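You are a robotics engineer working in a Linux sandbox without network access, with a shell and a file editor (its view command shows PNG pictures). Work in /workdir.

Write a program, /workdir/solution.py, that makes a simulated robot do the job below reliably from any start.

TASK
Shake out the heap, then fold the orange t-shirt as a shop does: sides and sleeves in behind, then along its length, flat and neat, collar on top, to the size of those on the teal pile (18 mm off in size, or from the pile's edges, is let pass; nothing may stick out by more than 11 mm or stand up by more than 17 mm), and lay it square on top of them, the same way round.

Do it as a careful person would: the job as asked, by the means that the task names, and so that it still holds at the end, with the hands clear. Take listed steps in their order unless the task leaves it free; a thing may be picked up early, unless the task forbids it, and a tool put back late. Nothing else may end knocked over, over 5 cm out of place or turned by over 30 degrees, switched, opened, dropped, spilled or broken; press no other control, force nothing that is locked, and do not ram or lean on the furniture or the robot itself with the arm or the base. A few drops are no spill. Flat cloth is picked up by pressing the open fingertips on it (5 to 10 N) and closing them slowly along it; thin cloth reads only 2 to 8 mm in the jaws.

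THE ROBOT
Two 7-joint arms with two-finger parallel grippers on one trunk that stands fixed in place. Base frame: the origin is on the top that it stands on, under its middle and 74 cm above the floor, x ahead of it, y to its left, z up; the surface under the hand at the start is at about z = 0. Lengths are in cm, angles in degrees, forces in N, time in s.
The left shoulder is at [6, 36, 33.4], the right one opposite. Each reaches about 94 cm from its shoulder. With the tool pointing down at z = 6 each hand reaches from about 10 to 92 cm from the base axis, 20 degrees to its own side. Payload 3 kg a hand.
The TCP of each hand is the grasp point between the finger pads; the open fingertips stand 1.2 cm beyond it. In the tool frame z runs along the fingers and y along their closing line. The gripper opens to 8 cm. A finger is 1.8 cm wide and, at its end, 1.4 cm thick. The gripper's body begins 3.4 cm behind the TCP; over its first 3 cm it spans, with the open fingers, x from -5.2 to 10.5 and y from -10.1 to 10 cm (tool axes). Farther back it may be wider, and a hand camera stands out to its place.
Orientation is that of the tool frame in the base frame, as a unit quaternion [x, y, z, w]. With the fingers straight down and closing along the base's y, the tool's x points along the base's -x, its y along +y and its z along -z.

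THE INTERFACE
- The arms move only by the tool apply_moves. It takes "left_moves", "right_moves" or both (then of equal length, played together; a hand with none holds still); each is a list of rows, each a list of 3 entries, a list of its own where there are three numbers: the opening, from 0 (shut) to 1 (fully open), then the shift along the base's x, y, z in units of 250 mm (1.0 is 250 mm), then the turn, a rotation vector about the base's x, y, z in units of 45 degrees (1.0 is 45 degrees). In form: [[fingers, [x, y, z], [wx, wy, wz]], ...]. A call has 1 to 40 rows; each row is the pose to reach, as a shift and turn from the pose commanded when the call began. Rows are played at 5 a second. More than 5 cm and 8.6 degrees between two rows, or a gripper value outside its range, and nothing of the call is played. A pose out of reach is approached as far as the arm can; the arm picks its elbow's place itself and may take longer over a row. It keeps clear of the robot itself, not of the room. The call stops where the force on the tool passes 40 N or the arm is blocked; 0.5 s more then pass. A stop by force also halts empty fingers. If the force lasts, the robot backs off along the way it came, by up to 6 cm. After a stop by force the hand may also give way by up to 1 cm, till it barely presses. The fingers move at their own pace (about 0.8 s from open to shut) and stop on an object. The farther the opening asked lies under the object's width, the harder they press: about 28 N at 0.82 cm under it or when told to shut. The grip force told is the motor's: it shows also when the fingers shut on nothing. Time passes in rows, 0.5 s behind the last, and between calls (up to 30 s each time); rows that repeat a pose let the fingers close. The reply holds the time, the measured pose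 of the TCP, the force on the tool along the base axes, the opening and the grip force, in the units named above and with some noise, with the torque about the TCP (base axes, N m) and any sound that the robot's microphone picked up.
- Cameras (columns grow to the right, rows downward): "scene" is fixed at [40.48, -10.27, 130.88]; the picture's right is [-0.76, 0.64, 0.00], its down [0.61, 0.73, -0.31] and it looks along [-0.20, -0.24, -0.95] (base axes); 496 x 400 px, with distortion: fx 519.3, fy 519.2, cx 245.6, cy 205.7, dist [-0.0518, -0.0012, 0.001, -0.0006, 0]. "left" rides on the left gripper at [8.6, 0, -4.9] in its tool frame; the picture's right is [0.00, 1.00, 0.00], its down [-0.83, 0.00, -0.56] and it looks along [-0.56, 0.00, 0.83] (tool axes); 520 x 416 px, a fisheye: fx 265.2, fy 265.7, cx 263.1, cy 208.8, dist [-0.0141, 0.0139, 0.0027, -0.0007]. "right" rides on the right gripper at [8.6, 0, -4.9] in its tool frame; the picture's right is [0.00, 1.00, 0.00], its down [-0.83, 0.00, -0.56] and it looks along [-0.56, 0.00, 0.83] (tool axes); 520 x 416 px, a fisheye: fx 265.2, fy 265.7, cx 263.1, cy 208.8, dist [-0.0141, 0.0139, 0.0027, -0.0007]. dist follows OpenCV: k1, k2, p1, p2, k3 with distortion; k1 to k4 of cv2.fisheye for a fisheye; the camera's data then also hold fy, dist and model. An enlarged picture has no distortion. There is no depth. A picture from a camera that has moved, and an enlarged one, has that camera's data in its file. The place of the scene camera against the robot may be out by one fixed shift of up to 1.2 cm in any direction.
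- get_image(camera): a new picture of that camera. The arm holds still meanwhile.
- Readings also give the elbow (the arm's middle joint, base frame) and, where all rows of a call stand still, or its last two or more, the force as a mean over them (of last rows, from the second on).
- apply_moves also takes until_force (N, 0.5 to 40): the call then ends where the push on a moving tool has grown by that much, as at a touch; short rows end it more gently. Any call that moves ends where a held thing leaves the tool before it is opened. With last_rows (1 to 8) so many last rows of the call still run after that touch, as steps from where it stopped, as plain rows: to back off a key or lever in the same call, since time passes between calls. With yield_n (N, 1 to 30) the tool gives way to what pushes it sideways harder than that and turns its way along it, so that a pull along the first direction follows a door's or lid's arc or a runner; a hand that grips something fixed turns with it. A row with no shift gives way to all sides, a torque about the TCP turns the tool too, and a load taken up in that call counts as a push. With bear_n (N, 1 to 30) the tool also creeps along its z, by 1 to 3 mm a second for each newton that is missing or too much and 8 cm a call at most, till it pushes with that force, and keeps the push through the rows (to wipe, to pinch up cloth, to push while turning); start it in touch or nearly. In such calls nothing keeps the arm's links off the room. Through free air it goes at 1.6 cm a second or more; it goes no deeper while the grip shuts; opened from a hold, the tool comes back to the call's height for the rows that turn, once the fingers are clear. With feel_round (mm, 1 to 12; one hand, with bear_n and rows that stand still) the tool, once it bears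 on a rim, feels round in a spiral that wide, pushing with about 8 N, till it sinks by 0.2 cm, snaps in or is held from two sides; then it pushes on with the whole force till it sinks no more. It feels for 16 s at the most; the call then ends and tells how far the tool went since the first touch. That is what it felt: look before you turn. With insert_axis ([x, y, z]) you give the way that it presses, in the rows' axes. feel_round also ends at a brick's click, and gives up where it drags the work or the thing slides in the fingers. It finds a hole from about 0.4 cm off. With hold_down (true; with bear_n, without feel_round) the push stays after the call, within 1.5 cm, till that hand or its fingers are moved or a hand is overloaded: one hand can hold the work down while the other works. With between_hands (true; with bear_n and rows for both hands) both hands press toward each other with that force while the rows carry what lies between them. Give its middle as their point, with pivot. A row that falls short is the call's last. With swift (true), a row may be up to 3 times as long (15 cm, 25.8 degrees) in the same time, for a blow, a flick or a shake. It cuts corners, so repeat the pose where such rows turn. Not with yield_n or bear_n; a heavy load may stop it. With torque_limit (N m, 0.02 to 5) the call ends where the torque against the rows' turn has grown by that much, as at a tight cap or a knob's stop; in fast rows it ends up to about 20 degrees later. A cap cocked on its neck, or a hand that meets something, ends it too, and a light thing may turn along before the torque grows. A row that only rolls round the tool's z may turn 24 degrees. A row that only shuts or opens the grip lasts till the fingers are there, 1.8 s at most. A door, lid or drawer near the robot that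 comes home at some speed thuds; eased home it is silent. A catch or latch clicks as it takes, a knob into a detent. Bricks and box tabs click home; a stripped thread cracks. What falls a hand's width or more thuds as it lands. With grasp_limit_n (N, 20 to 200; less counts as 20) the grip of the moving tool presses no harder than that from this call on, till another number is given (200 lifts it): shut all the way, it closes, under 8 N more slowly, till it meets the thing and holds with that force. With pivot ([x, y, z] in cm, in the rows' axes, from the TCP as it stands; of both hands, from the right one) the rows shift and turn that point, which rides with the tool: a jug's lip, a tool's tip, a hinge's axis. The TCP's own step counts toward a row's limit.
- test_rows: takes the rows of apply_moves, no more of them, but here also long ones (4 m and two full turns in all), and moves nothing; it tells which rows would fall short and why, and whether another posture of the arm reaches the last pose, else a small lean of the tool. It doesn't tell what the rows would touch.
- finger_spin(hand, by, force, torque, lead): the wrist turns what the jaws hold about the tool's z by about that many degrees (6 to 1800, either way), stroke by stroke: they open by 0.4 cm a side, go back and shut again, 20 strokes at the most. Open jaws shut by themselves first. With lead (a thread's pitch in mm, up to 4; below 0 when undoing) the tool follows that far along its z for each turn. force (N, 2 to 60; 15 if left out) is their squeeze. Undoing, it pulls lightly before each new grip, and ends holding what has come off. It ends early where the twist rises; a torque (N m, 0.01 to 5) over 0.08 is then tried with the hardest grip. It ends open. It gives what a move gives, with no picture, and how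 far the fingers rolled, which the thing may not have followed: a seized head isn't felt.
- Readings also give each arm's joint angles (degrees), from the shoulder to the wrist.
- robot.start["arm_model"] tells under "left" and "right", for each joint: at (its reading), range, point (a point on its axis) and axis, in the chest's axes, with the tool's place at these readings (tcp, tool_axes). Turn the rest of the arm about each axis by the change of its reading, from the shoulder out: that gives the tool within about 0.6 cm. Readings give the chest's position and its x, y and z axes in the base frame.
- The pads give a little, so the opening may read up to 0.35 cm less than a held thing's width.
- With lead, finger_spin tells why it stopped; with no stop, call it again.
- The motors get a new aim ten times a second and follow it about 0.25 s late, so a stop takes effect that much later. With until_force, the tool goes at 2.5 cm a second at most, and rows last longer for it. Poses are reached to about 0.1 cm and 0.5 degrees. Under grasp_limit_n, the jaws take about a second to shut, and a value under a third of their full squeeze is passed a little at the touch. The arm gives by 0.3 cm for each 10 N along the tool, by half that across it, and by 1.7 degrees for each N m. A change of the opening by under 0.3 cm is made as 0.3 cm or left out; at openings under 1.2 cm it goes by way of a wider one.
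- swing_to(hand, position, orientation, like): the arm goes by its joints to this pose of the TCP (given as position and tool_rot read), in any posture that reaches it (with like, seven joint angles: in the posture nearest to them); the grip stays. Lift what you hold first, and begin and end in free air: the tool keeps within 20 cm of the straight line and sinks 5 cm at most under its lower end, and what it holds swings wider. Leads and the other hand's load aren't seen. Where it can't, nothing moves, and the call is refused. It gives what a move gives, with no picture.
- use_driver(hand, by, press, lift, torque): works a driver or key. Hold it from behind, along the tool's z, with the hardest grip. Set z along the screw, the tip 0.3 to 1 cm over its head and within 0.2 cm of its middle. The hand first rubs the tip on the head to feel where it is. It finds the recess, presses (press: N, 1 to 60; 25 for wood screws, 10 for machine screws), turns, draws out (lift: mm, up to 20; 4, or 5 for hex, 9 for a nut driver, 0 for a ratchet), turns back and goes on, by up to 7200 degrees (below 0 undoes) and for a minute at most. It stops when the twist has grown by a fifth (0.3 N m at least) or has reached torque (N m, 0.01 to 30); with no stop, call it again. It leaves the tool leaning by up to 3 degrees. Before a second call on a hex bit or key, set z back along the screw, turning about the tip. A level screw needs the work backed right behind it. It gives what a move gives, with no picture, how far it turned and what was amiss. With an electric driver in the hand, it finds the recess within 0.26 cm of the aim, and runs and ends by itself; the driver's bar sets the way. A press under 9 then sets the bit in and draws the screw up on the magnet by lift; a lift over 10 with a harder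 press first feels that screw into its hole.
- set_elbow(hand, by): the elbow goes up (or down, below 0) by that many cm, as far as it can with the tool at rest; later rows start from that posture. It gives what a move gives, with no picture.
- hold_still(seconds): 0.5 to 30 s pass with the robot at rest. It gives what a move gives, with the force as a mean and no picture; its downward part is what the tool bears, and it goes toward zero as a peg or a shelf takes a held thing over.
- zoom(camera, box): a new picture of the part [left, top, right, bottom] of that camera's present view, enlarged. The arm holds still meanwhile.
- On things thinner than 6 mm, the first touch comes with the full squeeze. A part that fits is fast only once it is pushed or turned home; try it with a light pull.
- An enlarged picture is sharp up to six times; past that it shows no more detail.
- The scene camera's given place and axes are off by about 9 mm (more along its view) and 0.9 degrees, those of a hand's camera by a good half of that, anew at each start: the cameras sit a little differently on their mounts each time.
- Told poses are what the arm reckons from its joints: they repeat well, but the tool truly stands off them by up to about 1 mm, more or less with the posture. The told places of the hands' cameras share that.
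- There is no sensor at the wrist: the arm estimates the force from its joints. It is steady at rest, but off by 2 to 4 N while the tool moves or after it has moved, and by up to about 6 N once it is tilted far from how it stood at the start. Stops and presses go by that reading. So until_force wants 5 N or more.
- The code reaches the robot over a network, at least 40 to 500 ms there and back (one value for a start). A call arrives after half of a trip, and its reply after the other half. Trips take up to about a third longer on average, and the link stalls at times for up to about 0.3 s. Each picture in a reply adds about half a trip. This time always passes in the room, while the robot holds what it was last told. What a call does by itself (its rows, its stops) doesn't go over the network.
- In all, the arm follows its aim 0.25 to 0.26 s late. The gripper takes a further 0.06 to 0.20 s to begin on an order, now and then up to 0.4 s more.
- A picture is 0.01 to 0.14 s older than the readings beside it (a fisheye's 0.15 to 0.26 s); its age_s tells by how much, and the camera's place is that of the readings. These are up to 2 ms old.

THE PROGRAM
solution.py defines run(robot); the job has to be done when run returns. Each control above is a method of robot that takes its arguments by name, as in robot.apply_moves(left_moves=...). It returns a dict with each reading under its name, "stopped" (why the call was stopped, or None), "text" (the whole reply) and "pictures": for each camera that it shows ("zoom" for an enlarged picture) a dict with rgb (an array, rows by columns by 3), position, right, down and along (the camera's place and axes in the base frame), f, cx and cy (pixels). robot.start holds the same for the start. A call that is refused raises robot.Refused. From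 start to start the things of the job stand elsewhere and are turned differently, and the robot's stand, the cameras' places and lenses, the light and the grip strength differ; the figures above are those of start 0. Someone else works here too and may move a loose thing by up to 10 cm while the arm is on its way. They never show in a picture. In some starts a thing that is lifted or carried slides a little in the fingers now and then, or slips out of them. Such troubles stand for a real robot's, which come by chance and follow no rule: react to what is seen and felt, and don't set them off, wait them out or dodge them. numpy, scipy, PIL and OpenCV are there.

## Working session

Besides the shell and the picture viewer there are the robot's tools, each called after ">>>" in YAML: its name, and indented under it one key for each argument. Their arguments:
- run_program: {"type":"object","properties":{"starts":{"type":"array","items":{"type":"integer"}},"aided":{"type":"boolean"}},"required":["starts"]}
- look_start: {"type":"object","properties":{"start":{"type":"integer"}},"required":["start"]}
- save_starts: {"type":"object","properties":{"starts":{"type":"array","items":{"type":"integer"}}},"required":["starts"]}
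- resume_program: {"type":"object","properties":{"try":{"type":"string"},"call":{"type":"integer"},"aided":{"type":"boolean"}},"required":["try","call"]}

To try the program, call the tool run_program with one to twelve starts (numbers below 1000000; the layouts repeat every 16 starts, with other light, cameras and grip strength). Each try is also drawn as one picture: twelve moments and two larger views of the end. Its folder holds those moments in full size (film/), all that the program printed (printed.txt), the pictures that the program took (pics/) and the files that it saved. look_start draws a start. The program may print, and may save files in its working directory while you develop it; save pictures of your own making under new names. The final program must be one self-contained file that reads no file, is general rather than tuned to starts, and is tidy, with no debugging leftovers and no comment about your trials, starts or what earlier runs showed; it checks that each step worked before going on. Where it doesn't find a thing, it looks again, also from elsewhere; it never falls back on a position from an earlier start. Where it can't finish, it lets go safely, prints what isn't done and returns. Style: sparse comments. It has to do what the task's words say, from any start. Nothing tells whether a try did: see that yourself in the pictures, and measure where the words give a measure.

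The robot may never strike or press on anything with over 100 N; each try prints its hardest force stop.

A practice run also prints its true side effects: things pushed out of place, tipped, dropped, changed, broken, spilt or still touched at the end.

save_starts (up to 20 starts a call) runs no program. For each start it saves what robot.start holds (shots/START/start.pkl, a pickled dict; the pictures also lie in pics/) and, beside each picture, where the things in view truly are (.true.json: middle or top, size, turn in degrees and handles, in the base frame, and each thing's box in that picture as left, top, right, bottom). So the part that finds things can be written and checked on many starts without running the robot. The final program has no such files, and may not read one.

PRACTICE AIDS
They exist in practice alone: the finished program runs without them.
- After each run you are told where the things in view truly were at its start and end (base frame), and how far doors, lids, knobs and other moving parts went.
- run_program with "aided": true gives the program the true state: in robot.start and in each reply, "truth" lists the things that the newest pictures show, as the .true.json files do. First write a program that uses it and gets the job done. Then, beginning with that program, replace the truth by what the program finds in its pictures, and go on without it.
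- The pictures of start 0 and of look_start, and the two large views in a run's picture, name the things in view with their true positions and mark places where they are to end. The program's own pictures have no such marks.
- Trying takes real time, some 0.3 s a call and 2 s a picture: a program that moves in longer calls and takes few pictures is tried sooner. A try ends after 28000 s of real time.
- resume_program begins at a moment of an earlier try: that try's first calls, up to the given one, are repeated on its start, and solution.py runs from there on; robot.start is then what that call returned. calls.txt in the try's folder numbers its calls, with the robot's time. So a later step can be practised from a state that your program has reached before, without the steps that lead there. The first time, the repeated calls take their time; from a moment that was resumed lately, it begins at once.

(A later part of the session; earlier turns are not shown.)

```bash
cd /workdir; cat dev/base.py; cat dev/dbg.py; cat dev/shape.py
```

```text
import numpy as np
import cv2
from scipy import ndimage, optimize, stats
from scipy.spatial.transform import Rotation as Rot

HANDS = ("left", "right")
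OTHER = {"left": "right", "right": "left"}
SIDE = {"left": 1, "right": -1}
SHOULDER = {"left": np.array([6.0, 36.0, 33.4]), "right": np.array([6.0, -36.0, 33.4])}
DOWN = Rot.from_quat([0, 1, 0, 0])
TIP = 1.24
WRIST_NEAR, WRIST_FAR = 25.0, 69.5
BOX = (-6.0, 66.0, -96.0, 80.0)
RES = 0.2


def unit(v):
    v = np.asarray(v, float)
    return v / max(np.linalg.norm(v), 1e-9)


def at(xy, z):
    return np.array([xy[0], xy[1], z], float)


def heading(v):
    return np.degrees(np.arctan2(v[1], v[0]))


def tool(yaw=0.0, lean=0.0, roll=0.0):
    """Fingers down, closing across `yaw`; lean swings them toward the camera's side, roll to the left."""
    return Rot.from_euler("ZXY", [yaw, roll, lean], degrees=True) * DOWN


def wrist_gap(hand, pos, rot):
    axis = rot.apply([0, 0, 1])
    v = SHOULDER[hand] - (pos - 20.7 * axis)
    along = np.sum(v * axis, -1)
    return np.hypot(np.sqrt(np.maximum(np.sum(v * v, -1) - along**2, 0)) - 8.8, along)


def eased(hand, pos, rot, near):
    """The least lean toward or away from the shoulder that keeps the wrist in reach."""
    gap = wrist_gap(hand, pos, rot)
    if near <= gap <= WRIST_FAR:
        return rot
    out = pos - SHOULDER[hand]
    axis = unit([out[1], -out[0], 0]) * (1 if gap > WRIST_FAR else -1)
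    turns = Rot.from_rotvec(np.arange(0, 80, 0.5)[:, None] * axis, degrees=True) * rot
    gaps = wrist_gap(hand, pos, turns)
    return turns[int(np.argmin(np.maximum(0, np.maximum(gaps - WRIST_FAR, near - gaps))))]


class Arms:
    def __init__(self, robot):
        self.robot = robot
        self.last = robot.start
        self.pos, self.rot, self.aim = {}, {}, {}
        self.sync()
        self.grip = {h: min(1.0, robot.start[h + "_opening"] / 8) * (robot.start[h + "_grip_force"] < 5) for h in HANDS}

    def sync(self, hands=HANDS):
        for h in hands:
            self.pos[h] = np.array(self.last[h + "_position"], float)
            self.rot[h] = Rot.from_quat(self.last[h + "_tool_rot"])
            t = self.rot[h] * DOWN.inv()
            yaw, roll, lean = t.as_euler("ZXY", degrees=True)
            low = -150 if h == "left" else -60
            self.aim.setdefault(h, np.array([(yaw - low + 90) % 360 + low - 90, lean, roll]))

    def play(self, paths, **kw):
        n = max(len(p) for p in paths.values())
        paths = {h: list(p) + [p[-1]] * (n - len(p)) for h, p in paths.items()}
        for i in range(0, n, 40):
            args = {}
            for h, path in paths.items():
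                args[h + "_moves"] = [[float(g), ((p - self.pos[h]) / 25).tolist(),
                                       ((r * self.rot[h].inv()).as_rotvec(degrees=True) / 45).tolist()]
                                      for p, r, g in path[i:i + 40]]
            self.last = self.robot.apply_moves(**args, **kw)
            for h, path in paths.items():
                p, r, g = path[i:i + 40][-1]
                self.pos[h], self.rot[h], self.grip[h] = np.array(p, float), r, g
            if self.last["stopped"] or "out of reach" in self.last["text"]:
                self.sync(paths)
                say(self.last, "SHORT", True)
                return False
        return True

    def plan(self, ways, step, turn, near):
        """ways: for each hand equally many (position, (yaw, lean), grip); None keeps a value."""
        state = {h: (self.pos[h], self.aim[h], self.grip[h]) for h in ways}
        off = {h: (self.rot[h] * eased(h, self.pos[h], tool(*self.aim[h]), near).inv()).as_rotvec() for h in ways}
        rows = {h: [] for h in ways}
        for k in range(len(next(iter(ways.values())))):
            legs = {}
            for h in ways:
                new = (list(ways[h][k]) + [None] * 3)[:3]
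                new = [a if b is None else np.array(b, float) for a, b in zip(state[h], new)]
                new[1] = np.r_[new[1], 0][:3]
                legs[h], state[h] = (state[h], new), new

            def pose(h, t):
                (p0, a0, _), (p1, a1, g) = legs[h]
                p = p0 + (p1 - p0) * t
                return p, Rot.from_rotvec(off[h] * (1 - t) * (k == 0)) * eased(h, p, tool(*(a0 + (a1 - a0) * t)), near), float(g)

            ts = np.linspace(0, 1, 33)
            cost = np.full(32, 1e-6)
            for h in ways:
                fine = [pose(h, t) for t in ts]
                cost = np.maximum(cost, [max(np.linalg.norm(b[0] - a[0]) / step, np.degrees((b[1] * a[1].inv()).magnitude()) / turn)
                                         for a, b in zip(fine, fine[1:])])
            total = np.r_[0, np.cumsum(cost)]
            n = int(np.ceil(total[-1]))
            for t in np.interp(np.arange(1, n + 1) / n * total[-1], total, ts):
                for h in ways:
                    rows[h].append(pose(h, t))
        return rows, {h: state[h][1] for h in ways}

    def go(self, step=4.5, turn=7.5, near=WRIST_NEAR, **ways):
        rows, aim = self.plan(ways, step, turn, near)
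        self.aim.update(aim)
        return self.play(rows, **({"swift": True} if step > 5 or turn > 8.6 else {}))

    def swing(self, hand, pos, aim, like):
        """Go to a pose in free air and arrive there in a given posture."""
        try:
            self.last = self.robot.swing_to(hand=hand, position=[float(v) for v in pos], orientation=tool(*aim).as_quat().tolist(), like=like)
        except self.robot.Refused:
            log("swing refused", hand)
            return self.go(**{hand: [(pos, aim)]})
        self.aim[hand] = np.r_[aim, 0][:3].astype(float)
        self.sync([hand])
        say(self.last, "swing", True)
        return not self.last["stopped"]

    def pinch(self, hands, force):
        paths = {h: [(self.pos[h], self.rot[h], self.grip[h] * k) for k in (1, 1, 0.5, 0)] for h in hands}
        if not self.play(paths, bear_n=force):
            self.play({h: [(self.pos[h], self.rot[h], 0)] * 2 for h in hands})
        self.sync(hands)


def project(pic, pts):
    d = np.asarray(pts, float) - pic["position"]
    x, y, z = d @ pic["right"], d @ pic["down"], d @ pic["along"]
    k = pic.get("dist")
    if pic.get("model") == "fisheye":
        r = np.hypot(x, y) + 1e-9
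        t = np.arctan2(r, z)
        s = t * (1 + k[0] * t**2 + k[1] * t**4 + k[2] * t**6 + k[3] * t**8) / r
        u, v, bad = x * s, y * s, t > 1.05
    else:
        bad = z < 1e-3
        z = np.where(bad, 1, z)
        u, v = x / z, y / z
    return np.where(bad[..., None], -1e4, np.stack([pic["f"] * u + pic["cx"], pic.get("fy", pic["f"]) * v + pic["cy"]], -1))


def plane(box, res, z=0.0):
    X, Y = np.meshgrid(np.arange(box[0], box[1], res), np.arange(box[2], box[3], res), indexing="ij")
    return np.stack([X, Y, np.full_like(X, z)], -1)


def sample(pic, image, pts):
    uv = project(pic, pts).astype(np.float32)
    return cv2.remap(image, uv[..., 0], uv[..., 1], cv2.INTER_LINEAR)


def ortho(pic, box, res, z=0.0):
    return sample(pic, pic["rgb"], plane(box, res, z))


def hues(pic):
    log = np.log(cv2.GaussianBlur(pic["rgb"].astype(np.float32), (0, 0), 0.8) + 3)
    return np.dstack([log[..., 0] - log[..., 1], log[..., 1] - log[..., 2], log[..., 0]])


def wood_hue(pic):
    h = sample(pic, hues(pic), plane((-5, 50, -85, 70), 0.5)).reshape(-1, 3)
    h = h[(h[:, 2] > 3.5) & (h[:, 1] > 0.12) & (h[:, 0] > -0.1)]
    h = h[h[:, 0] < np.percentile(h[:, 0], 25) + 0.1]
    return np.median(h[:, :2], 0)


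def orange(pic, wood):
    h = hues(pic)
    return np.where((h[..., 1] > wood[1] - 0.08) & (h[..., 2] > 2.3), h[..., 0] - wood[0], 0).astype(np.float32)


def biggest(mask):
    lab, n = ndimage.label(mask)
    return lab == 1 + np.argmax(np.bincount(lab.ravel())[1:]) if n else mask


def pad_marks(pic, points):
    """Where the upper inner corners of the two finger pads show, near where they are expected."""
    red = np.log(pic["rgb"][..., 0] + 8.0)
    rise_v, rise_u = [ndimage.gaussian_filter(red, 1.2, order=o) for o in ((1, 0), (0, 1))]
    top, inner = -ndimage.uniform_filter1d(rise_v, 15, 1), ndimage.uniform_filter1d(rise_u, 13, 0)
    marks = []
    for s, (u, v) in zip((-1, 1), np.round(project(pic, points)).astype(int)):
        V, U = np.mgrid[v - 36:v + 37, u - 36:u + 37]
        edges = np.array([top[V, U + 15 * s], -s * inner[V + 22, U]])
        score = np.sum(np.minimum(edges, 0.12) + 0.2 * edges, 0) - 0.05 * red[V + 14, U + 13 * s]
        marks.append([U.flat[score.argmax()], V.flat[score.argmax()]])
    return np.array(marks, float)


def mount_error(pic, pos, rot, opening):
    """How far the hand's camera sits from its given place, in the tool's axes; None if the pads were not made out."""
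    corners = pos + rot.apply([[0.57, s * (opening / 2 - 0.1), 1.19] for s in (-1, 1)])
    marks = pad_marks(pic, corners)
    fit = optimize.least_squares(lambda d: (project(pic, corners - rot.apply(d)) - marks).ravel(), np.zeros(3))
    if np.abs(fit.fun).max() < 2.5 and np.linalg.norm(fit.x) < 3.6:
        return fit.x

import pickle, time
T0 = time.time()
LOG = open("log.txt", "w")
def log(*a):
    print(*[np.round(x, 1).tolist() if isinstance(x, np.ndarray) else round(float(x), 2) if isinstance(x, (float, np.floating)) else x for x in a], file=LOG, flush=True)
def say(r, tag="", loud=False):
    extra = [l for l in r["text"].split("\n") if not l.startswith(("left_", "right_", "time_s", "chest", "left joints", "right joints"))]
    log(tag, "real %.0f sim %.1f" % (time.time() - T0, r["time_s"]), "L", np.array(r["left_position"]), r["left_opening"], np.array(r["left_force"]), "R", np.array(r["right_position"]), r["right_opening"], np.array(r["right_force"]), (r["stopped"] or "")[:70])
    if tag == "SHORT": log("    text", " | ".join(l for l in extra if "reach" in l or "stop" in l)[:400])
    if loud: log("    joints", r["left_joint angles"], r["right_joint angles"])
def truth(r, show=True):
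    for t in r.get("truth", []) if not isinstance(r.get("truth"), dict) else r["truth"].get("things", []):
        if "orange" in t["name"]:
            c = np.array(t["own_corners"] + [t["neck"]])
            if show: log("   truth", c, "open", t["lies_open"], "top", t["top_z"])
            return t
PILE_AT = [(32.2,-9.6),(32.4,-6.4),(28.8,-6.2),(33.7,-15.7),(31.5,-8.3),(32,-5.3),(32.5,-4.5),(33.7,-8.3),(29.1,-6.9),(27.8,-6.1),(29.6,-9.3),(30.3,-5.4),(31,-14.9),(32.9,-14.5),(35.1,-14.7),(32.2,-14.9)]
def layout(robot):
    T = robot.start.get("truth", [])
    T = T.get("things", []) if isinstance(T, dict) else T
    c = max([t["centre"] for t in T if "teal" in t["name"]] or [[0, 0, 0]], key=lambda c: c[2])
    return int(np.argmin(np.linalg.norm(np.array(PILE_AT) - c[:2], axis=1)))


# ---------------------------------------------------------------- the shirt's cut
# u runs across the shirt from its middle, v down it from the line of the neck points.
HALF_CUT = np.array([[0, 1.3], [3, 1.0], [5.65, 0], [6.8, 1.0], [16, 4.5], [27.3, 11.5], [21.5, 21], [17.4, 19.6], [16.6, 47.4], [0, 47.4]])
CUT = np.vstack([HALF_CUT, HALF_CUT[-2:0:-1] * [-1, 1]])
LENGTH = 47.4
NECK, HEM = HALF_CUT[2], HALF_CUT[8]


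def cut_distance():
    grid = np.zeros((1400, 1400), np.uint8)
    cv2.fillPoly(grid, [np.round((CUT[:, ::-1] + [45, 70]) * 10).astype(np.int32)], 1)
    return ((ndimage.distance_transform_edt(1 - grid) - ndimage.distance_transform_edt(grid)) / 10).astype(np.float32)


CUT_DISTANCE = cut_distance()


def across(v):
    return np.array([-v[1], v[0]])


def toward(angle):
    return np.array([np.cos(np.radians(angle)), np.sin(np.radians(angle))])


class Lie:
    """The cut laid on the table, perhaps with one straight fold; the part with the neck stays in place."""

    def __init__(self, q):
        self.q = np.array(q, float)
        self.down = toward(q[2])
        self.side = across(self.down)
        self.axes = np.array([self.side * q[3], self.down * q[3] + self.side * q[4]])
        self.origin = self.q[:2] - np.array([0, LENGTH / 2]) @ self.axes
        self.fold = (toward(q[5]), q[6] + toward(q[5]) @ self.q[:2]) if len(q) > 5 else None
        self.miss = 1.0

    def depth(self, xy):
        return xy @ self.fold[0] - self.fold[1] if self.fold else np.full(np.shape(xy)[:-1], 99.0)

    def mirror(self, xy):
        return xy - 2 * self.depth(xy)[..., None] * self.fold[0]

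    def unfolded(self, uv):
        return self.origin + np.asarray(uv, float) @ self.axes

    def place(self, uv):
        xy = self.unfolded(uv)
        return np.where(self.depth(xy)[..., None] < 0, self.mirror(xy), xy) if self.fold else xy

    def cut(self, xy):
        return (np.asarray(xy, float) - self.origin) @ np.linalg.inv(self.axes)

    def layer(self, xy):
        return ndimage.map_coordinates(CUT_DISTANCE, ((self.cut(xy).reshape(-1, 2) + [70, 45]) * 10).T, order=1, mode="nearest")

    def bare(self, uv):
        """Whether no other part of the shirt lies over or under this point of the cut."""
        return not self.fold or self.layer(self.mirror(self.unfolded(uv)))[0] > 0

    def outside(self, xy):
        if not self.fold:
            return self.layer(xy)
        return np.maximum(np.minimum(self.layer(xy), self.layer(self.mirror(xy))), -self.depth(xy))


def fit_lie(view, folded, within=True, guesses=()):
    """The lie whose outline best matches the shirt's; `miss` is the share of area that differs."""
    pts = view.xy[view.shirt]
    near = ndimage.distance_transform_edt(~view.shirt) * RES < 14
    known = (view.shirt | view.table) & near & within

    def cells(k):
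        keep = known[::k, ::k]
        return view.xy[::k, ::k][keep], view.shirt[::k, ::k][keep].astype(float), (k * RES) ** 2

    def errors(q, grid, soft):
        xy, seen, area = grid
        lie = Lie(q)
        e = (np.clip(0.5 - lie.outside(xy) / soft, 0, 1) - seen) * np.sqrt(area)
        return np.r_[e, (q[3] - 1) * 120, q[4] * 60]

    coarse, fine = cells(10), cells(3)
    mid = pts.mean(0)
    inner = plane((-28, 28, 0, LENGTH), 2.0)[..., :2].reshape(-1, 2)
    inner = inner[Lie([LENGTH / 2, 0, 0, 1, 0]).layer(inner[:, ::-1]) < 0]
    guesses = list(guesses)
    if guesses:
        pass
    elif not folded:
        guesses = [[*(mid + s), a, 1, 0] for a in range(0, 360, 15) for s in ([0, 0], [5, 0])]
    else:
        hull = cv2.approxPolyDP(cv2.convexHull(pts.astype(np.float32)), 1.5, True)[:, 0]
        edges = sorted(zip(hull, np.roll(hull, -1, 0)), key=lambda e: -np.linalg.norm(e[0] - e[1]))
        for a, b in edges[:3]:
            t = unit(b - a)
            n = across(t) * np.sign(across(t) @ (mid - a))
            for angle in range(0, 360, 12):
                for gap in range(-6, 22, 4):
                    q = np.array([*(a + n * gap), angle, 1, 0, heading(n), -gap])
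                    q[:2] += t * ((mid - Lie(q).place(inner).mean(0)) @ t)
                    if Lie(q).depth(Lie(q).origin) > -3:
                        guesses.append(q)
    guesses.sort(key=lambda q: np.sum(errors(q, coarse, 4) ** 2))
    scale = np.array([1, 1, 3, 0.03, 0.03, 3, 1])[:len(guesses[0])]

    def refine(q, grid, soft):
        q = np.array(q, float)
        r = optimize.least_squares(lambda d: errors(q + (d - 1) * scale, grid, soft), np.ones(len(q)), diff_step=0.03, max_nfev=25)
        return r.cost, q + (r.x - 1) * scale

    _, q = min((refine(q, coarse, 4) for q in guesses[:12]), key=lambda r: r[0])
    lie = Lie(refine(q, fine, 1.2)[1])
    lie.miss = np.mean((lie.outside(fine[0]) < 0) != (fine[1] > 0)) / np.mean(fine[1])
    return lie


class View:
    """Pictures laid onto a level plane and sorted into shirt, pile, table and unknown."""

    def __init__(self, shots, z=0.4):
        P = plane(BOX, RES, z)
        self.xy = P[..., :2]
        best = np.full(P.shape[:2], np.inf)
        hue = np.zeros(P.shape, np.float32)
        for pic, wood in shots:
            h = sample(pic, hues(pic), P)
            far = np.linalg.norm(P - pic["position"], axis=2) ** 2 / pic["position"][2] / pic["f"]
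            h[..., :2] -= wood
            use = (sample(pic, np.ones(pic["rgb"].shape[:2], np.float32), P) > 0.999) & (h[..., 2] > 2.3)
            far = np.where((h[..., 1] < -0.13) & (h[..., 0] > -0.3), far * 100, far)
            use &= far < best
            hue[use], best[use] = h[use], far[use]
        seen = np.isfinite(best)
        warm = seen & (hue[..., 1] > -0.1)
        self.shirt = ndimage.binary_fill_holes(biggest(ndimage.binary_opening(warm & (hue[..., 0] > 0.15), iterations=2)))
        self.table = warm & (np.abs(hue[..., 0]) < 0.15) & ~self.shirt
        self.pile = ndimage.binary_fill_holes(biggest(ndimage.binary_opening(seen & (hue[..., 0] < -0.3), iterations=2)))

    def area(self):
        return self.shirt.sum() * RES**2


def neckline(pic, neck, down, z):
    """How well the deep seam of a front collar shows below about this middle of the neck, from 0 to 1; only one half of it is looked at."""
    res = 0.08
    U, V = np.mgrid[-9.4:3.4:res, -1.2:11:res]
    u = np.linspace(-6.2, 0, 90)
    best = 0
    for turn in range(-12, 13, 4):
        d = toward(heading(down) + turn)
        xy = neck + U[..., None] * across(d) + V[..., None] * d
        grey = ndimage.gaussian_filter(np.log(sample(pic, pic["rgb"], np.dstack([xy, np.full_like(U, z)])).sum(2) + 10.0), 1.6)
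        for bend in (0.75, 0.87, 1, 1.12):
            arc = np.round(np.c_[u + 6.2, 5.7 - 6.1 * bend * np.abs(u / 6.8) ** 2.2] / res).astype(int)
            parts = []
            for part in np.split(arc, 6):
                mean = np.mean([grey[i:i + 80, j:j + 80] for i, j in part], 0)
                step = np.round(across(unit(part[-1] - part[0])) * 6).astype(int)
                beside = np.minimum(np.roll(mean, step, (0, 1)), np.roll(mean, -step, (0, 1)))
                parts.append(ndimage.maximum_filter(beside - mean, 3)[8:-8, 8:-8])
            best = max(best, np.minimum(np.array(parts) / 0.06, 1).mean(0).max())
    return best


def relief(a, b, centre, z):
    """Places about a centre and their heights, from two pictures taken side by side."""
    res = 0.06
    P = plane((centre[0] - 17, centre[0] + 17, centre[1] - 17, centre[1] + 17), res, z)

    def texture(pic):
        g = np.log(sample(pic, pic["rgb"], P).sum(2, dtype=np.float32) + 10)
        g = cv2.GaussianBlur(g, (0, 0), 0.7) - cv2.GaussianBlur(g, (0, 0), 6)
        return np.clip(128 + 45 * g / (np.sqrt(cv2.GaussianBlur(g * g, (0, 0), 8)) + 0.004), 0, 255).astype(np.uint8)

    matcher = cv2.DISOpticalFlow_create(cv2.DISOPTICAL_FLOW_PRESET_MEDIUM)
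    matcher.setFinestScale(0)
    matcher.setPatchSize(12)
    base = (b["position"] - a["position"])[:2]
    shift = -res * matcher.calc(texture(a), texture(b), None)[..., ::-1] @ unit(base)
    heights = z + (a["position"][2] - z) * shift / (np.linalg.norm(base) + shift)
    return P[::4, ::4, :2], ndimage.median_filter(heights[::4, ::4], 7)


def rim(pts, centre, along):
    """How far an outline lies from a centre, mostly and at most, on its four sides: ahead, left, behind, right."""
    sides = []
    for d in (along, across(along), -along, -across(along)):
        out, run = (pts - centre) @ d, (pts - centre) @ across(d)
        far = [out[np.abs(run - b) < 0.5].max() for b in np.linspace(*np.percentile(run, [8, 92]), 30)]
        sides.append((np.median(far), out.max()))
    return np.array(sides).T + RES / 2
```

```bash
cd /workdir; cat dev/show.sh; for s in 73 66; do echo == $s; cut -c1-260 runs/051_start$s/log.txt | grep -v '^ *$' | tail -90; done
```

```text
#!/bin/bash
# usage: show.sh RUN [grep-pattern]
for d in /workdir/runs/$1_start*; do echo "== $(basename $d)"; grep -E "${2:-.}" $d/log.txt | sed 's/out of reach, approached as far as the arm can//g; s/the arm would meet the other arm/MEET/g; s/real [0-9]* //; s/, /,/g' | cut -c1-${3:-260}; done
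== 73
lifted real 2483 sim 271.4 L [42.0, 52.0, 45.0] 7.99 [-0.3, -1.8, 0.5] R [28.5, 14.3, 6.1] 0.27 [-0.3, 0.8, -1.5] 
   truth [[35.1, 19.5, 12.1], [32.3, 15.8, 15.6], [33.7, 16.1, 42.7], [43.5, 20.3, 32.6], [39.3, 21.2, 61.2]] open 0.09 top 65.6
length 55.8
   truth [[35.0, 29.9, 0.3], [33.7, 20.7, 0.2], [32.3, 2.1, 8.7], [42.1, 9.4, 0.1], [39.3, 6.4, 26.9]] open 0.18 top 31.2
tail [35.9, 30.2] [35.9, 28.4]
pinch 0.55 7 real 2853 sim 299.6 L [35.9, 28.5, 1.6] 0.44 [-1.5, 0.0, 13.4] R [37.9, 6.1, 31.8] 0.24 [-0.1, 0.4, -1.3] 
span 44.0
taut 54.0 2.3
shaken real 3235 sim 315.5 L [48.9, 64.8, 44.8] 0.41 [0.3, -0.8, 0.0] R [49.0, 11.0, 45.0] 0.24 [-0.6, 1.8, -0.2] 
laid real 3325 sim 322.5 L [21.9, 64.6, 2.8] 0.44 [1.0, -2.3, 0.8] R [16.6, 10.9, 3.0] 0.24 [0.0, 0.4, -0.4] 
    joints [-48.5, 15.1, -3.1, 163.8, 36.1, 1.3, -177.4] [82.6, 25.4, -4.1, 139.1, 7.0, 15.3, -17.7]
posture left [-25.3, -19.0, 24.1, 112.8, 6.6, 106.7, -3.1]
swing real 3358 sim 334.8 L [44.0, 33.0, 48.0] 7.99 [0.2, -0.1, 0.5] R [38.0, -38.0, 38.0] 7.99 [0.0, 1.2, -0.3] 
    joints [3.5, -17.0, 0.1, 112.6, 1.5, 106.4, 3.9] [37.1, -52.7, -32.0, 149.3, -25.3, 79.6, -23.6]
posture right [37.1, -52.7, -32.0, 149.3, -25.3, 79.6, -23.6]
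swing real 3360 sim 336.8 L [44.0, 33.1, 48.0] 7.99 [-0.3, -0.1, 0.6] R [38.0, -38.0, 38.0] 7.99 [-0.4, 0.1, 0.0] 
    joints [3.5, -17.0, 0.1, 112.6, 1.5, 106.4, 3.8] [-2.9, -43.8, -0.5, 150.6, -0.5, 73.1, -48.2]
   truth [[21.2, 64.1, 1.6], [43.5, 49.1, 0.4], [37.6, 14.4, 0.3], [38.0, 33.7, 0.1], [18.6, 13.7, 2.6]] open 0.57 top 3.3
lie [14.2, 34.9, 261.2, 1.0, -0.0, -2.8, 2.3] miss 0.08
MOVE spread 336.8
spread from left [25.8, 11.4] (np.float64(-189.5654766949816), np.float64(-8.0)) 0.4
pinch 0.50 7 real 3404 sim 348.8 L [25.8, 11.4, 1.7] 0.0 [0.6, -0.1, 1.1] R [38.1, -38.0, 38.0] 7.99 [-0.2, 0.7, 0.1] 
pinch 0.65 7 real 3449 sim 354.7 L [25.7, 11.4, 1.5] 0.2 [-3.6, 4.1, 19.8] R [38.1, -38.0, 38.0] 7.99 [-0.8, 0.8, 0.0] 
lifted real 3465 sim 356.0 L [25.6, 11.4, 6.4] 0.2 [0.6, -0.2, -0.7] R [38.1, -38.0, 38.0] 7.99 [-0.6, 1.0, 0.7] 
   truth [[41.4, 29.2, 9.3], [42.5, 36.2, 22.6], [40.0, 36.3, 56.9], [42.5, 25.6, 22.4], [42.9, 30.8, 51.0]] open 0.09 top 65.7
length 58.8
   truth [[39.3, 18.5, 1.0], [42.2, 38.8, 0.2], [39.7, 50.3, 25.6], [42.7, 27.9, 1.1], [42.7, 43.4, 19.7]] open 0.17 top 34.5
tail [40.3, 18.2] [40.1, 20.0]
pinch 0.55 7 real 3751 sim 378.1 L [38.0, 44.0, 34.8] 0.2 [1.3, -0.7, 0.1] R [40.2, 20.1, 1.4] 0.48 [0.2, -0.6, 6.8] 
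span 44.0
taut 56.0 1.8
shaken real 3977 sim 394.5 L [49.0, 66.9, 45.0] 0.2 [0.7, -2.5, -0.9] R [48.9, 11.0, 44.6] 0.48 [-0.7, 2.6, -0.3] 
laid real 4045 sim 400.7 L [22.0, 66.6, 3.0] 0.2 [0.4, -2.5, 2.0] R [16.4, 10.9, 2.6] 0.48 [0.3, 2.8, -0.1] 
    joints [64.2, -22.6, -142.2, 156.3, -68.0, 14.7, -103.1] [59.8, 27.2, 14.2, 137.9, -21.6, 17.2, 3.2]
   truth [[15.4, 11.3, 0.5], [38.4, 29.5, 1.3], [31.6, 62.4, 0.9], [41.7, 30.6, 0.9], [30.6, 57.2, 0.2]] open 0.48 top 3.2
lie [15.0, 40.1, 226.8, 1.0, 0.0, -3.5, 0.4] miss 0.12
MOVE spread 411.8
spread from left [15.8, 13.0] (np.float64(-104.95161702706868), np.float64(28.0)) 0.4
pinch 0.50 7 real 4102 sim 424.5 L [15.9, 13.4, 1.5] 0.41 [-2.0, -1.3, 8.5] R [37.9, -38.1, 37.5] 7.96 [-1.2, 0.0, -1.5] 
lifted real 4112 sim 425.8 L [15.9, 13.4, 6.3] 0.41 [-0.1, -0.7, -1.0] R [37.9, -38.1, 37.5] 7.96 [-0.9, 0.3, -0.7] 
   truth [[37.9, 27.8, 66.5], [32.2, 27.2, 37.3], [37.1, 31.1, 12.4], [33.2, 32.1, 29.9], [38.0, 29.9, 17.5]] open 0.08 top 67.5
length 53.4
   truth [[37.9, 41.7, 30.0], [32.8, 37.7, 2.3], [33.0, 16.9, 1.8], [33.1, 34.0, 0.1], [34.2, 20.8, 1.4]] open 0.2 top 31.0
tail [34.5, 17.2] [35.0, 18.9]
pinch 0.55 7 real 4315 sim 447.6 L [38.0, 43.9, 29.4] 0.41 [0.1, 0.1, -0.4] R [35.0, 19.0, 1.6] 0.51 [-0.2, -1.3, 6.9] 
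span 43.4
taut 49.4 1.8
shaken real 4561 sim 460.1 L [49.0, 60.3, 45.0] 0.41 [-0.5, -2.1, -0.8] R [48.8, 10.9, 44.7] 0.48 [-0.6, 2.4, -0.5] 
laid real 4668 sim 466.3 L [22.0, 60.0, 3.0] 0.41 [0.5, -1.9, 2.0] R [16.4, 10.9, 2.6] 0.48 [0.7, 1.5, 0.5] 
    joints [-16.9, 13.4, -29.3, 165.5, 35.2, 14.5, -171.0] [77.3, 25.9, 0.2, 138.8, -0.7, 15.4, -11.9]
posture right [31.6, -50.1, -28.2, 149.9, -21.7, 77.9, -27.4]
swing real 4791 sim 478.7 L [44.1, 32.9, 48.0] 7.99 [-0.6, 0.9, 0.6] R [38.0, -37.9, 38.0] 7.99 [-0.9, 0.7, 0.7] 
    joints [-10.7, -17.2, 12.2, 112.3, 3.8, 106.7, 0.7] [-2.8, -43.9, -0.6, 150.7, -0.4, 73.0, -48.2]
   truth [[16.8, 61.9, 0.5], [35.4, 40.6, 0.2], [15.6, 8.3, 1.2], [40.1, 37.0, 0.5], [21.7, 14.8, 0.2]] open 0.41 top 3.3
lie [13.0, 32.4, 132.0, 1.0, -0.0, -2.0, 0.1] miss 0.25
MOVE spread 478.7
spread from left [38.4, 36.7] (np.float64(20.37572375667731), np.float64(10.0)) 0.4
pinch 0.50 7 real 4899 sim 491.1 L [38.3, 36.6, 1.6] 0.34 [1.9, -0.8, 7.0] R [38.0, -38.1, 38.0] 7.99 [-0.5, 1.4, 0.1] 
lifted real 4916 sim 492.4 L [38.2, 36.6, 6.3] 0.34 [1.2, -0.2, -0.6] R [38.0, -38.0, 38.0] 7.99 [-0.6, 1.3, 0.0] 
   truth [[31.0, 29.6, 25.8], [43.3, 28.9, 8.2], [39.4, 29.8, 13.2], [38.0, 28.0, 65.4], [33.2, 32.8, 38.2]] open 0.11 top 65.6
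length 58.8
   truth [[34.9, 40.0, 0.2], [40.6, 18.3, 0.2], [36.9, 25.2, 0.4], [38.0, 41.9, 34.2], [37.9, 44.6, 6.8]] open 0.2 top 34.4
tail [40.7, 18.4] [40.5, 20.2]
pinch 0.55 7 real 5274 sim 513.4 L [38.0, 44.0, 34.9] 0.34 [-0.7, -0.6, 0.4] R [40.6, 20.3, 1.4] 0.51 [-1.5, -0.7, 6.2] 
span 44.0
taut 56.0 2.0
shaken real 5445 sim 529.7 L [49.0, 67.0, 45.1] 0.31 [0.1, -1.5, -0.4] R [48.9, 10.9, 44.8] 0.51 [-0.8, 2.0, -0.7] 
laid real 5503 sim 535.8 L [22.0, 66.7, 3.1] 0.31 [0.2, -1.8, -0.1] R [16.4, 10.8, 2.6] 0.51 [-0.2, 1.2, 0.1] 
    joints [-37.9, 16.5, -13.8, 159.8, 45.0, 5.8, -186.4] [59.3, 27.1, 14.5, 137.9, -23.2, 17.5, 4.5]
   truth [[35.7, 28.6, 0.2], [15.4, 9.6, 0.2], [51.0, 22.1, 0.6], [16.0, 60.0, 0.3], [42.3, 49.1, 0.2]] open 0.69 top 2.6
lie [24.1, 33.9, 219.2, 1.0, -0.0, -3.8, -7.9] miss 0.04
MOVE spread 545.5
spread from right [47.0, 36.8] (np.float64(257.13511418758156), np.float64(26.0)) 0.4
pinch 0.50 7 real 5578 sim 559.5 L [42.0, 52.0, 45.1] 7.99 [0.5, -2.3, -0.2] R [47.1, 37.1, 1.6] 0.31 [-2.5, 0.8, 7.5] 
lifted real 5593 sim 560.9 L [42.0, 52.0, 45.1] 7.99 [0.6, -2.2, -0.2] R [47.0, 36.9, 6.1] 0.31 [-1.2, 0.3, -1.2] 
SHORT real 5681 sim 567.0 L [42.0, 52.0, 45.1] 7.99 [0.6, -2.2, -0.2] R [47.1, 36.8, 56.2] 0.31 [-1.8, 0.8, -1.2] 
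    text right hand out of reach, approached as far as the arm can: row 27 (row 27: the arm would meet the other arm; short by 0.5 cm and 2.0 degrees)
    joints [-15.0, -30.6, -7.1, 131.1, -3.8, 78.9, -65.5] [66.6, 33.0, -9.7, 57.2, 7.1, 43.1, -9.5]
setback a place was out of reach
put down real 5681 sim 567.0 L [42.0, 52.0, 45.1] 7.99 [0.6, -2.2, -0.2] R [47.1, 36.8, 56.2] 0.31 [-1.8, 0.8, -1.2] 
    joints [-15.0, -30.6, -7.1, 131.1, -3.8, 78.9, -65.5] [66.6, 33.0, -9.7, 57.2, 7.1, 43.1, -9.5]
SHORT real 5729 sim 571.5 L [42.1, 52.0, 45.0] 7.99 [-0.9, -0.3, 3.0] R [47.1, 36.8, 56.1] 0.31 [-2.3, 0.3, -1.8] 
    text right hand out of reach, approached as far as the arm can: row 1 (row 1: the arm would meet the other arm; short by 0.2 cm and 5.0 degrees)
    joints [-14.8, -30.0, -7.3, 130.7, -3.5, 79.4, -65.6] [66.9, 33.1, -10.1, 57.2, 7.0, 43.0, -8.2]
SHORT real 5769 sim 574.7 L [42.1, 52.0, 45.0] 7.99 [-0.9, -0.2, 3.0] R [47.0, 36.8, 62.7] 2.79 [-1.6, 0.6, -0.9] 
    text right hand out of reach, approached as far as the arm can: row 6 (row 6: the arm would meet the other arm; short by 2.8 cm and 6.0 degrees)
    joints [-14.8, -30.0, -7.3, 130.7, -3.5, 79.4, -65.6] [63.9, 30.6, -5.2, 57.6, 4.5, 33.0, -31.5]
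put down real 5769 sim 574.7 L [42.1, 52.0, 45.0] 7.99 [-0.9, -0.2, 3.0] R [47.0, 36.8, 62.7] 2.79 [-1.6, 0.6, -0.9] 
    joints [-14.8, -30.0, -7.3, 130.7, -3.5, 79.4, -65.6] [63.9, 30.6, -5.2, 57.6, 4.5, 33.0, -31.5]
RESULT ['a place was out of reach'] 582.0
== 66
   truth [[27.1, 60.2, 1.3], [43.6, 61.2, 1.7], [53.1, 24.3, 1.0], [28.3, 23.8, 1.1], [26.1, 15.0, 0.2]] open 0.75 top 3.0
half folded [27.5, 37.6, 88.1, 1.0, -0.0, -6.2, -10.5] miss 17 fold at [12.1, 8.8] gaps [0.3, 0.3, 1.0]
far half [27.6, 37.7, 88.1, 1.0, 0.0] miss 0.02
MOVE lay_open 175.9
pinch 0.46 7 real 1671 sim 183.8 L [43.0, 60.9, 1.5] 0.26 [-2.7, -0.6, 5.9] R [38.6, 17.7, 1.5] 0.0 [-0.7, -2.8, 7.8] 
pinch 0.61 7 real 1791 sim 190.8 L [43.0, 60.9, 1.5] 0.26 [-3.0, -1.5, 7.4] R [38.6, 17.7, 1.5] 0.37 [1.1, -0.7, 6.9] 
lifted real 1808 sim 192.1 L [42.9, 60.9, 6.2] 0.26 [-1.0, -2.6, -1.2] R [38.5, 17.5, 6.1] 0.35 [0.4, -0.1, -0.1] 
span 39.8
taut 45.8 3.5
shaken real 1931 sim 203.0 L [49.0, 62.6, 45.0] 0.26 [-1.5, -2.2, 1.0] R [49.0, 17.8, 45.1] 0.35 [0.1, -1.1, -0.8] 
laid real 2030 sim 209.2 L [17.5, 62.4, 3.0] 0.26 [-0.4, -1.1, 0.3] R [22.0, 17.8, 3.1] 0.35 [-0.7, 1.7, 0.9] 
    joints [-46.9, 11.2, -14.2, 167.0, 18.8, 12.1, -139.8] [41.6, 38.2, 29.2, 120.9, -37.4, 29.6, 94.8]
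posture left [-31.7, -19.7, 29.4, 112.3, 7.8, 107.2, -4.8]
swing real 2074 sim 221.7 L [44.0, 33.1, 48.0] 8.0 [-2.0, -0.2, 1.4] R [38.1, -38.0, 38.0] 8.0 [-0.9, 0.0, 1.6] 
    joints [3.3, -17.0, 0.3, 112.6, 1.4, 106.4, 3.7] [2.1, -43.4, -4.7, 150.3, -3.2, 73.4, -45.4]
   truth [[48.0, 60.3, 0.2], [19.2, 60.6, 1.5], [33.0, 26.1, 0.8], [53.4, 23.6, -2.7], [29.7, 13.7, 0.2]] open 0.81 top 3.0
far half [31.4, 36.5, 88.5, 1.0, 0.0] miss 0.01
FACE 1.0 true True
MOVE flip 221.7
corner [48.5, 60.3] [-16.4, 47.6]
flip grips [41.8, 16.4] [43.1, 60.4] {'right': (np.float64(88.21023344196384), np.float64(0.0)), 'left': (np.float64(-1.7897665580361632), 0)}
down real 2088 sim 228.3 L [43.2, 59.1, 1.5] 4.29 [-2.1, -0.7, 2.4] R [41.8, 16.4, 12.4] 4.0 [0.4, -1.7, 0.9] 
edge real 2107 sim 230.4 L [43.1, 57.7, 1.4] 0.43 [-0.7, 0.8, -0.1] R [41.8, 16.4, 12.4] 4.0 [0.6, -1.4, 0.9] 
pinch 0.50 7 real 2150 sim 234.7 L [43.1, 57.7, 1.5] 0.43 [-0.8, 0.8, -0.2] R [41.9, 16.4, 1.5] 0.35 [-0.7, -0.3, 6.6] 
lifted real 2170 sim 236.0 L [43.1, 57.6, 6.4] 0.42 [-0.3, 1.2, -2.3] R [41.9, 16.4, 6.2] 0.35 [-0.7, -0.5, 0.8] 
span 39.55
taut 43.55 2.0
shaken real 2272 sim 245.0 L [49.1, 60.5, 45.1] 0.43 [-0.8, -3.4, -1.8] R [49.0, 17.0, 45.0] 0.35 [-0.4, -0.1, 0.1] 
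laid real 2353 sim 251.4 L [21.4, 60.2, 3.1] 0.43 [0.7, 0.3, -0.8] R [16.5, 17.0, 3.0] 0.35 [0.6, 1.7, 1.1] 
    joints [-37.1, 11.0, -15.1, 167.1, 17.8, 12.4, -76.8] [56.8, 33.0, 19.2, 126.3, -25.9, 24.3, 13.7]
   truth [[25.7, 60.9, 0.7], [45.3, 60.7, 0.2], [52.7, 22.9, 0.7], [28.5, 24.4, 1.0], [25.4, 14.2, 0.2]] open 0.76 top 2.4
half folded [27.2, 37.1, 86.3, 1.0, -0.0, -6.1, -10.8] miss 11 fold at [11.5, 9.9] gaps [0.1, 0.0, 0.1]
sleeve [50.5, 21.1] [-24.0, 9.4] 35.6 hem [45.8, 58.7] [-16.8, 46.1] 27.02
down real 2412 sim 267.6 L [45.2, 58.8, 1.5] 3.18 [-0.4, -0.2, 1.7] R [50.4, 21.1, 11.9] 2.8 [-0.2, -2.2, -0.1] 
edge real 2435 sim 269.7 L [44.3, 58.8, 1.6] 0.27 [-0.8, -0.5, 1.0] R [50.4, 21.1, 11.9] 2.8 [-0.1, -2.3, 0.0] 
pinch 0.33 7 real 2528 sim 278.2 L [44.3, 58.8, 1.6] 0.27 [-0.6, -0.8, 0.9] R [50.0, 22.0, 1.5] 0.29 [-1.4, 0.1, 7.0] 
outer real 2579 sim 282.1 L [34.4, 59.9, 3.9] 0.26 [0.0, -0.2, -0.3] R [23.8, 25.7, 7.1] 0.26 [1.4, -1.2, 0.5] 
   truth [[25.7, 60.8, 0.7], [33.6, 61.8, 1.4], [21.5, 27.5, 2.2], [28.6, 24.4, 0.8], [25.6, 14.3, 0.2]] open 0.53 top 3.9
strip 20.92 20.67 length 49.57 heading 84.12 ends [24.6, 13.3] [29.7, 62.6] bulge 0.15
swing real 2617 sim 296.1 L [50.0, 33.0, 18.0] 7.97 [-1.2, 0.2, -0.4] R [37.9, -38.1, 37.7] 7.95 [-2.6, 0.2, 1.9] 
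    joints [-81.5, 21.8, 84.9, 138.2, -25.2, 55.2, -157.5] [-19.3, -45.1, 13.1, 151.0, 9.2, 73.3, -57.6]
swing real 2622 sim 300.3 L [50.0, 33.0, 18.0] 7.97 [-1.1, 0.2, -0.4] R [30.0, 8.0, 20.0] 7.95 [0.7, -0.9, 1.4] 
    joints [-81.5, 21.8, 84.9, 138.2, -25.2, 55.2, -157.4] [4.8, 3.8, 58.2, 139.0, -24.2, 36.2, 82.1]
down real 2641 sim 304.8 L [33.0, 14.8, 1.7] 3.97 [0.0, -0.4, 1.5] R [16.9, 17.1, 1.6] 3.82 [-0.8, -0.6, 2.5] 
edge real 2682 sim 307.4 L [33.1, 15.9, 1.8] 0.43 [-0.9, -1.4, 4.1] R [17.0, 18.3, 1.7] 0.38 [-1.0, -2.8, 4.5] 
up real 2701 sim 308.6 L [33.1, 15.9, 4.1] 0.42 [-1.1, 0.2, -1.1] R [17.0, 18.3, 4.1] 0.37 [-0.9, 1.4, 0.9] 
shoulders {'right': array([16.95707625, 15.60441858]), 'left': array([32.53518985, 13.3449074 ])} 7.86 7.86 []
held {'left': array([-7.8637988,  3.8275642]), 'right': array([7.8637988 , 4.48001198])}
   truth [[33.3, 26.8, 0.7], [41.0, 28.9, 1.4], [36.1, 8.6, 4.6], [40.6, 6.5, 9.6], [39.0, 5.2, 17.5]] open 0.31 top 19.1
   truth [[33.3, 26.8, 0.7], [41.0, 28.9, 1.4], [36.1, 8.6, 4.6], [40.6, 6.5, 9.6], [39.0, 5.2, 17.5]] open 0.31 top 19.1
hem [[45.8, 30.4], [26.4, 28.6]] [26.5, 25.3] [np.float64(97.9), np.float64(93.3)] 19.52
   truth [[33.3, 26.8, 0.7], [41.0, 29.0, 1.5], [34.5, 12.8, 0.5], [40.0, 15.6, 2.0], [38.1, 17.6, 9.1]] open 0.28 top 10.5
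   truth [[33.3, 26.8, 0.7], [41.0, 29.0, 1.5], [34.5, 12.8, 0.5], [40.0, 15.6, 2.0], [38.1, 17.6, 9.1]] open 0.28 top 10.5
hem [[45.8, 29.8], [26.4, 28.0]] [26.5, 24.7] [np.float64(98.6), np.float64(92.4)] 19.57
folded real 3105 sim 322.8 L [44.2, 26.6, 3.4] 0.45 [-2.2, -0.8, 2.0] R [28.6, 24.5, 3.4] 0.38 [0.2, -2.6, 0.7] 
    joints [-39.6, 27.9, 44.4, 146.1, -35.4, 30.7, -137.7] [74.8, 41.4, -4.5, 107.0, -16.8, 27.8, 80.4]
stroked real 3260 sim 330.6 L [41.1, 33.0, 7.0] 1.63 [-0.3, 1.2, -1.7] R [30.3, 31.9, 7.0] 1.57 [0.3, -2.5, -0.3] 
    joints [-6.9, 10.4, 10.3, 150.7, 1.7, 39.0, -172.4] [79.5, 47.5, -8.1, 90.1, -20.9, 36.9, 85.0]
swing real 3277 sim 339.3 L [42.0, 5.6, 46.0] 4.03 [-0.7, -0.6, -0.4] R [36.0, -28.1, 30.0] 3.97 [-1.8, -1.1, 0.9] 
    joints [-3.0, -5.7, 35.6, 103.2, 14.9, 100.2, 31.8] [47.6, -49.2, -31.8, 160.7, -25.7, 66.0, 6.5]
   truth [[33.3, 27.9, 0.6], [40.7, 29.8, 1.3], [34.5, 14.2, 0.5], [39.6, 18.6, 1.7], [37.1, 28.5, 0.7]] open 0.26 top 4.4
pile [29.1, -6.3] [23.4, 21.0] 95.49 [10.0, 3.5]
bundle 22.37 20.19 23.62 94.19 [37.9, 6.4] usual [0.1, 10.5, 22.4, 10.5] most [0.3, 11.2, 23.7, 11.2]
   truth [[33.3, 27.9, 0.6], [40.7, 29.8, 1.3], [34.5, 14.2, 0.5], [39.6, 18.6, 1.7], [37.1, 28.5, 0.7]] open 0.26 top 4.4
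side left -0.1 -0.09 17
overhang left -0.03 3.9
down real 3305 sim 350.8 L [45.4, 23.4, 1.9] 4.0 [-1.9, 0.1, 2.5] R [34.0, -4.0, 28.0] 3.97 [-0.8, -1.3, 1.0] 
edge real 3338 sim 352.9 L [44.3, 23.4, 2.0] 0.77 [0.9, 0.3, 2.6] R [34.0, -4.0, 28.0] 3.97 [-0.7, -1.4, 1.2] 
up real 3355 sim 354.0 L [44.2, 23.4, 4.0] 0.74 [-0.7, -0.3, -1.2] R [34.0, -4.0, 28.0] 3.97 [-0.7, -1.1, 1.0] 
   truth [[33.4, 27.9, 0.6], [40.8, 29.6, 1.5], [34.5, 14.2, 0.5], [39.8, 18.7, 1.6], [37.3, 28.5, 0.8]] open 0.25 top 5.5
   truth [[33.3, 27.9, 0.6], [40.4, 29.7, 1.6], [34.6, 14.3, 0.5], [39.7, 18.7, 1.7], [37.2, 28.5, 0.8]] open 0.25 top 6.6
side right 0.42 -0.01 17
overhang right 0.55 4.45
down real 3449 sim 360.8 L [43.8, 23.4, 5.2] 0.7 [-2.1, -0.5, -1.4] R [27.8, 22.2, 1.8] 4.48 [-0.2, -2.5, 0.2] 
edge real 3484 sim 362.9 L [43.8, 23.4, 5.2] 0.7 [-2.2, -0.6, -1.5] R [29.2, 22.4, 2.1] 0.93 [-0.8, -1.5, 3.9] 
up real 3505 sim 364.1 L [43.8, 23.4, 5.2] 0.7 [-2.2, -0.6, -1.5] R [29.2, 22.3, 3.9] 0.91 [-0.3, -2.3, -0.1] 
   truth [[32.6, 28.0, 0.7], [40.2, 29.7, 1.8], [34.5, 14.4, 0.5], [39.5, 19.1, 1.8], [37.0, 28.4, 0.9]] open 0.24 top 6.6
over real 3637 sim 371.2 L [39.5, 3.1, 26.0] 0.69 [-1.0, 0.0, -2.3] R [40.9, -12.3, 25.9] 0.85 [-0.2, -0.8, -1.1] 
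    joints [5.8, -15.4, 33.1, 149.7, 73.8, 40.3, -14.4] [103.5, -50.7, -72.3, 145.9, -40.8, 58.5, -123.7]
stacked real 3820 sim 377.6 L [24.0, 1.5, 7.0] 0.69 [-2.2, 2.5, -0.4] R [25.5, -13.6, 7.0] 0.83 [-0.2, -2.1, 4.3] 
    joints [17.9, 13.7, 38.8, 153.6, 125.0, 24.4, -66.5] [69.7, 1.0, -19.8, 167.3, 39.0, 21.5, -173.8]
   truth [[19.1, -11.0, 4.8], [17.4, -2.4, 5.2], [33.6, -7.7, 4.7], [28.0, -3.5, 5.4], [18.5, -6.1, 4.9]] open 0.27 top 8.3
   truth [[19.1, -11.0, 4.8], [17.4, -2.4, 5.2], [33.6, -7.7, 4.7], [28.0, -3.5, 5.4], [18.5, -6.1, 4.9]] open 0.27 top 8.3
END usual [12.0, 10.4, 10.7, 10.7] most [12.2, 11.1, 11.9, 11.9] h50 6.9 max 8.43 neck 1.0 t 389.7
pat [[21.9, -15.6], [29.4, -15.2], [33.7, -15.4], [37.8, -14.4], [38.3, -11.8], [39.5, -9.2], [36.6, 0.9], [35.1, 3.3], [31.1, 2.8], [30.3, 0.2], [27.0, 2.6], [20.5, 1.2]]
patted real 4096 sim 409.6 L [20.5, 1.2, 10.4] 2.53 [-0.5, 0.2, -1.7] R [34.0, -56.0, 40.0] 2.85 [-1.0, -3.0, -0.8] 
   truth [[19.1, -11.0, 4.8], [17.5, -2.3, 5.2], [33.6, -7.7, 4.7], [28.0, -3.5, 5.3], [18.5, -6.0, 4.9]] open 0.28 top 7.5
   truth [[19.1, -11.0, 4.8], [17.5, -2.3, 5.2], [33.6, -7.7, 4.7], [28.0, -3.5, 5.3], [18.5, -6.0, 4.9]] open 0.28 top 7.5
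END usual [12.2, 10.8, 10.7, 10.9] most [12.3, 11.1, 11.8, 11.6] h50 6.66 max 7.43 neck 1.0 t 418.4
RESULT [] 418.4
```

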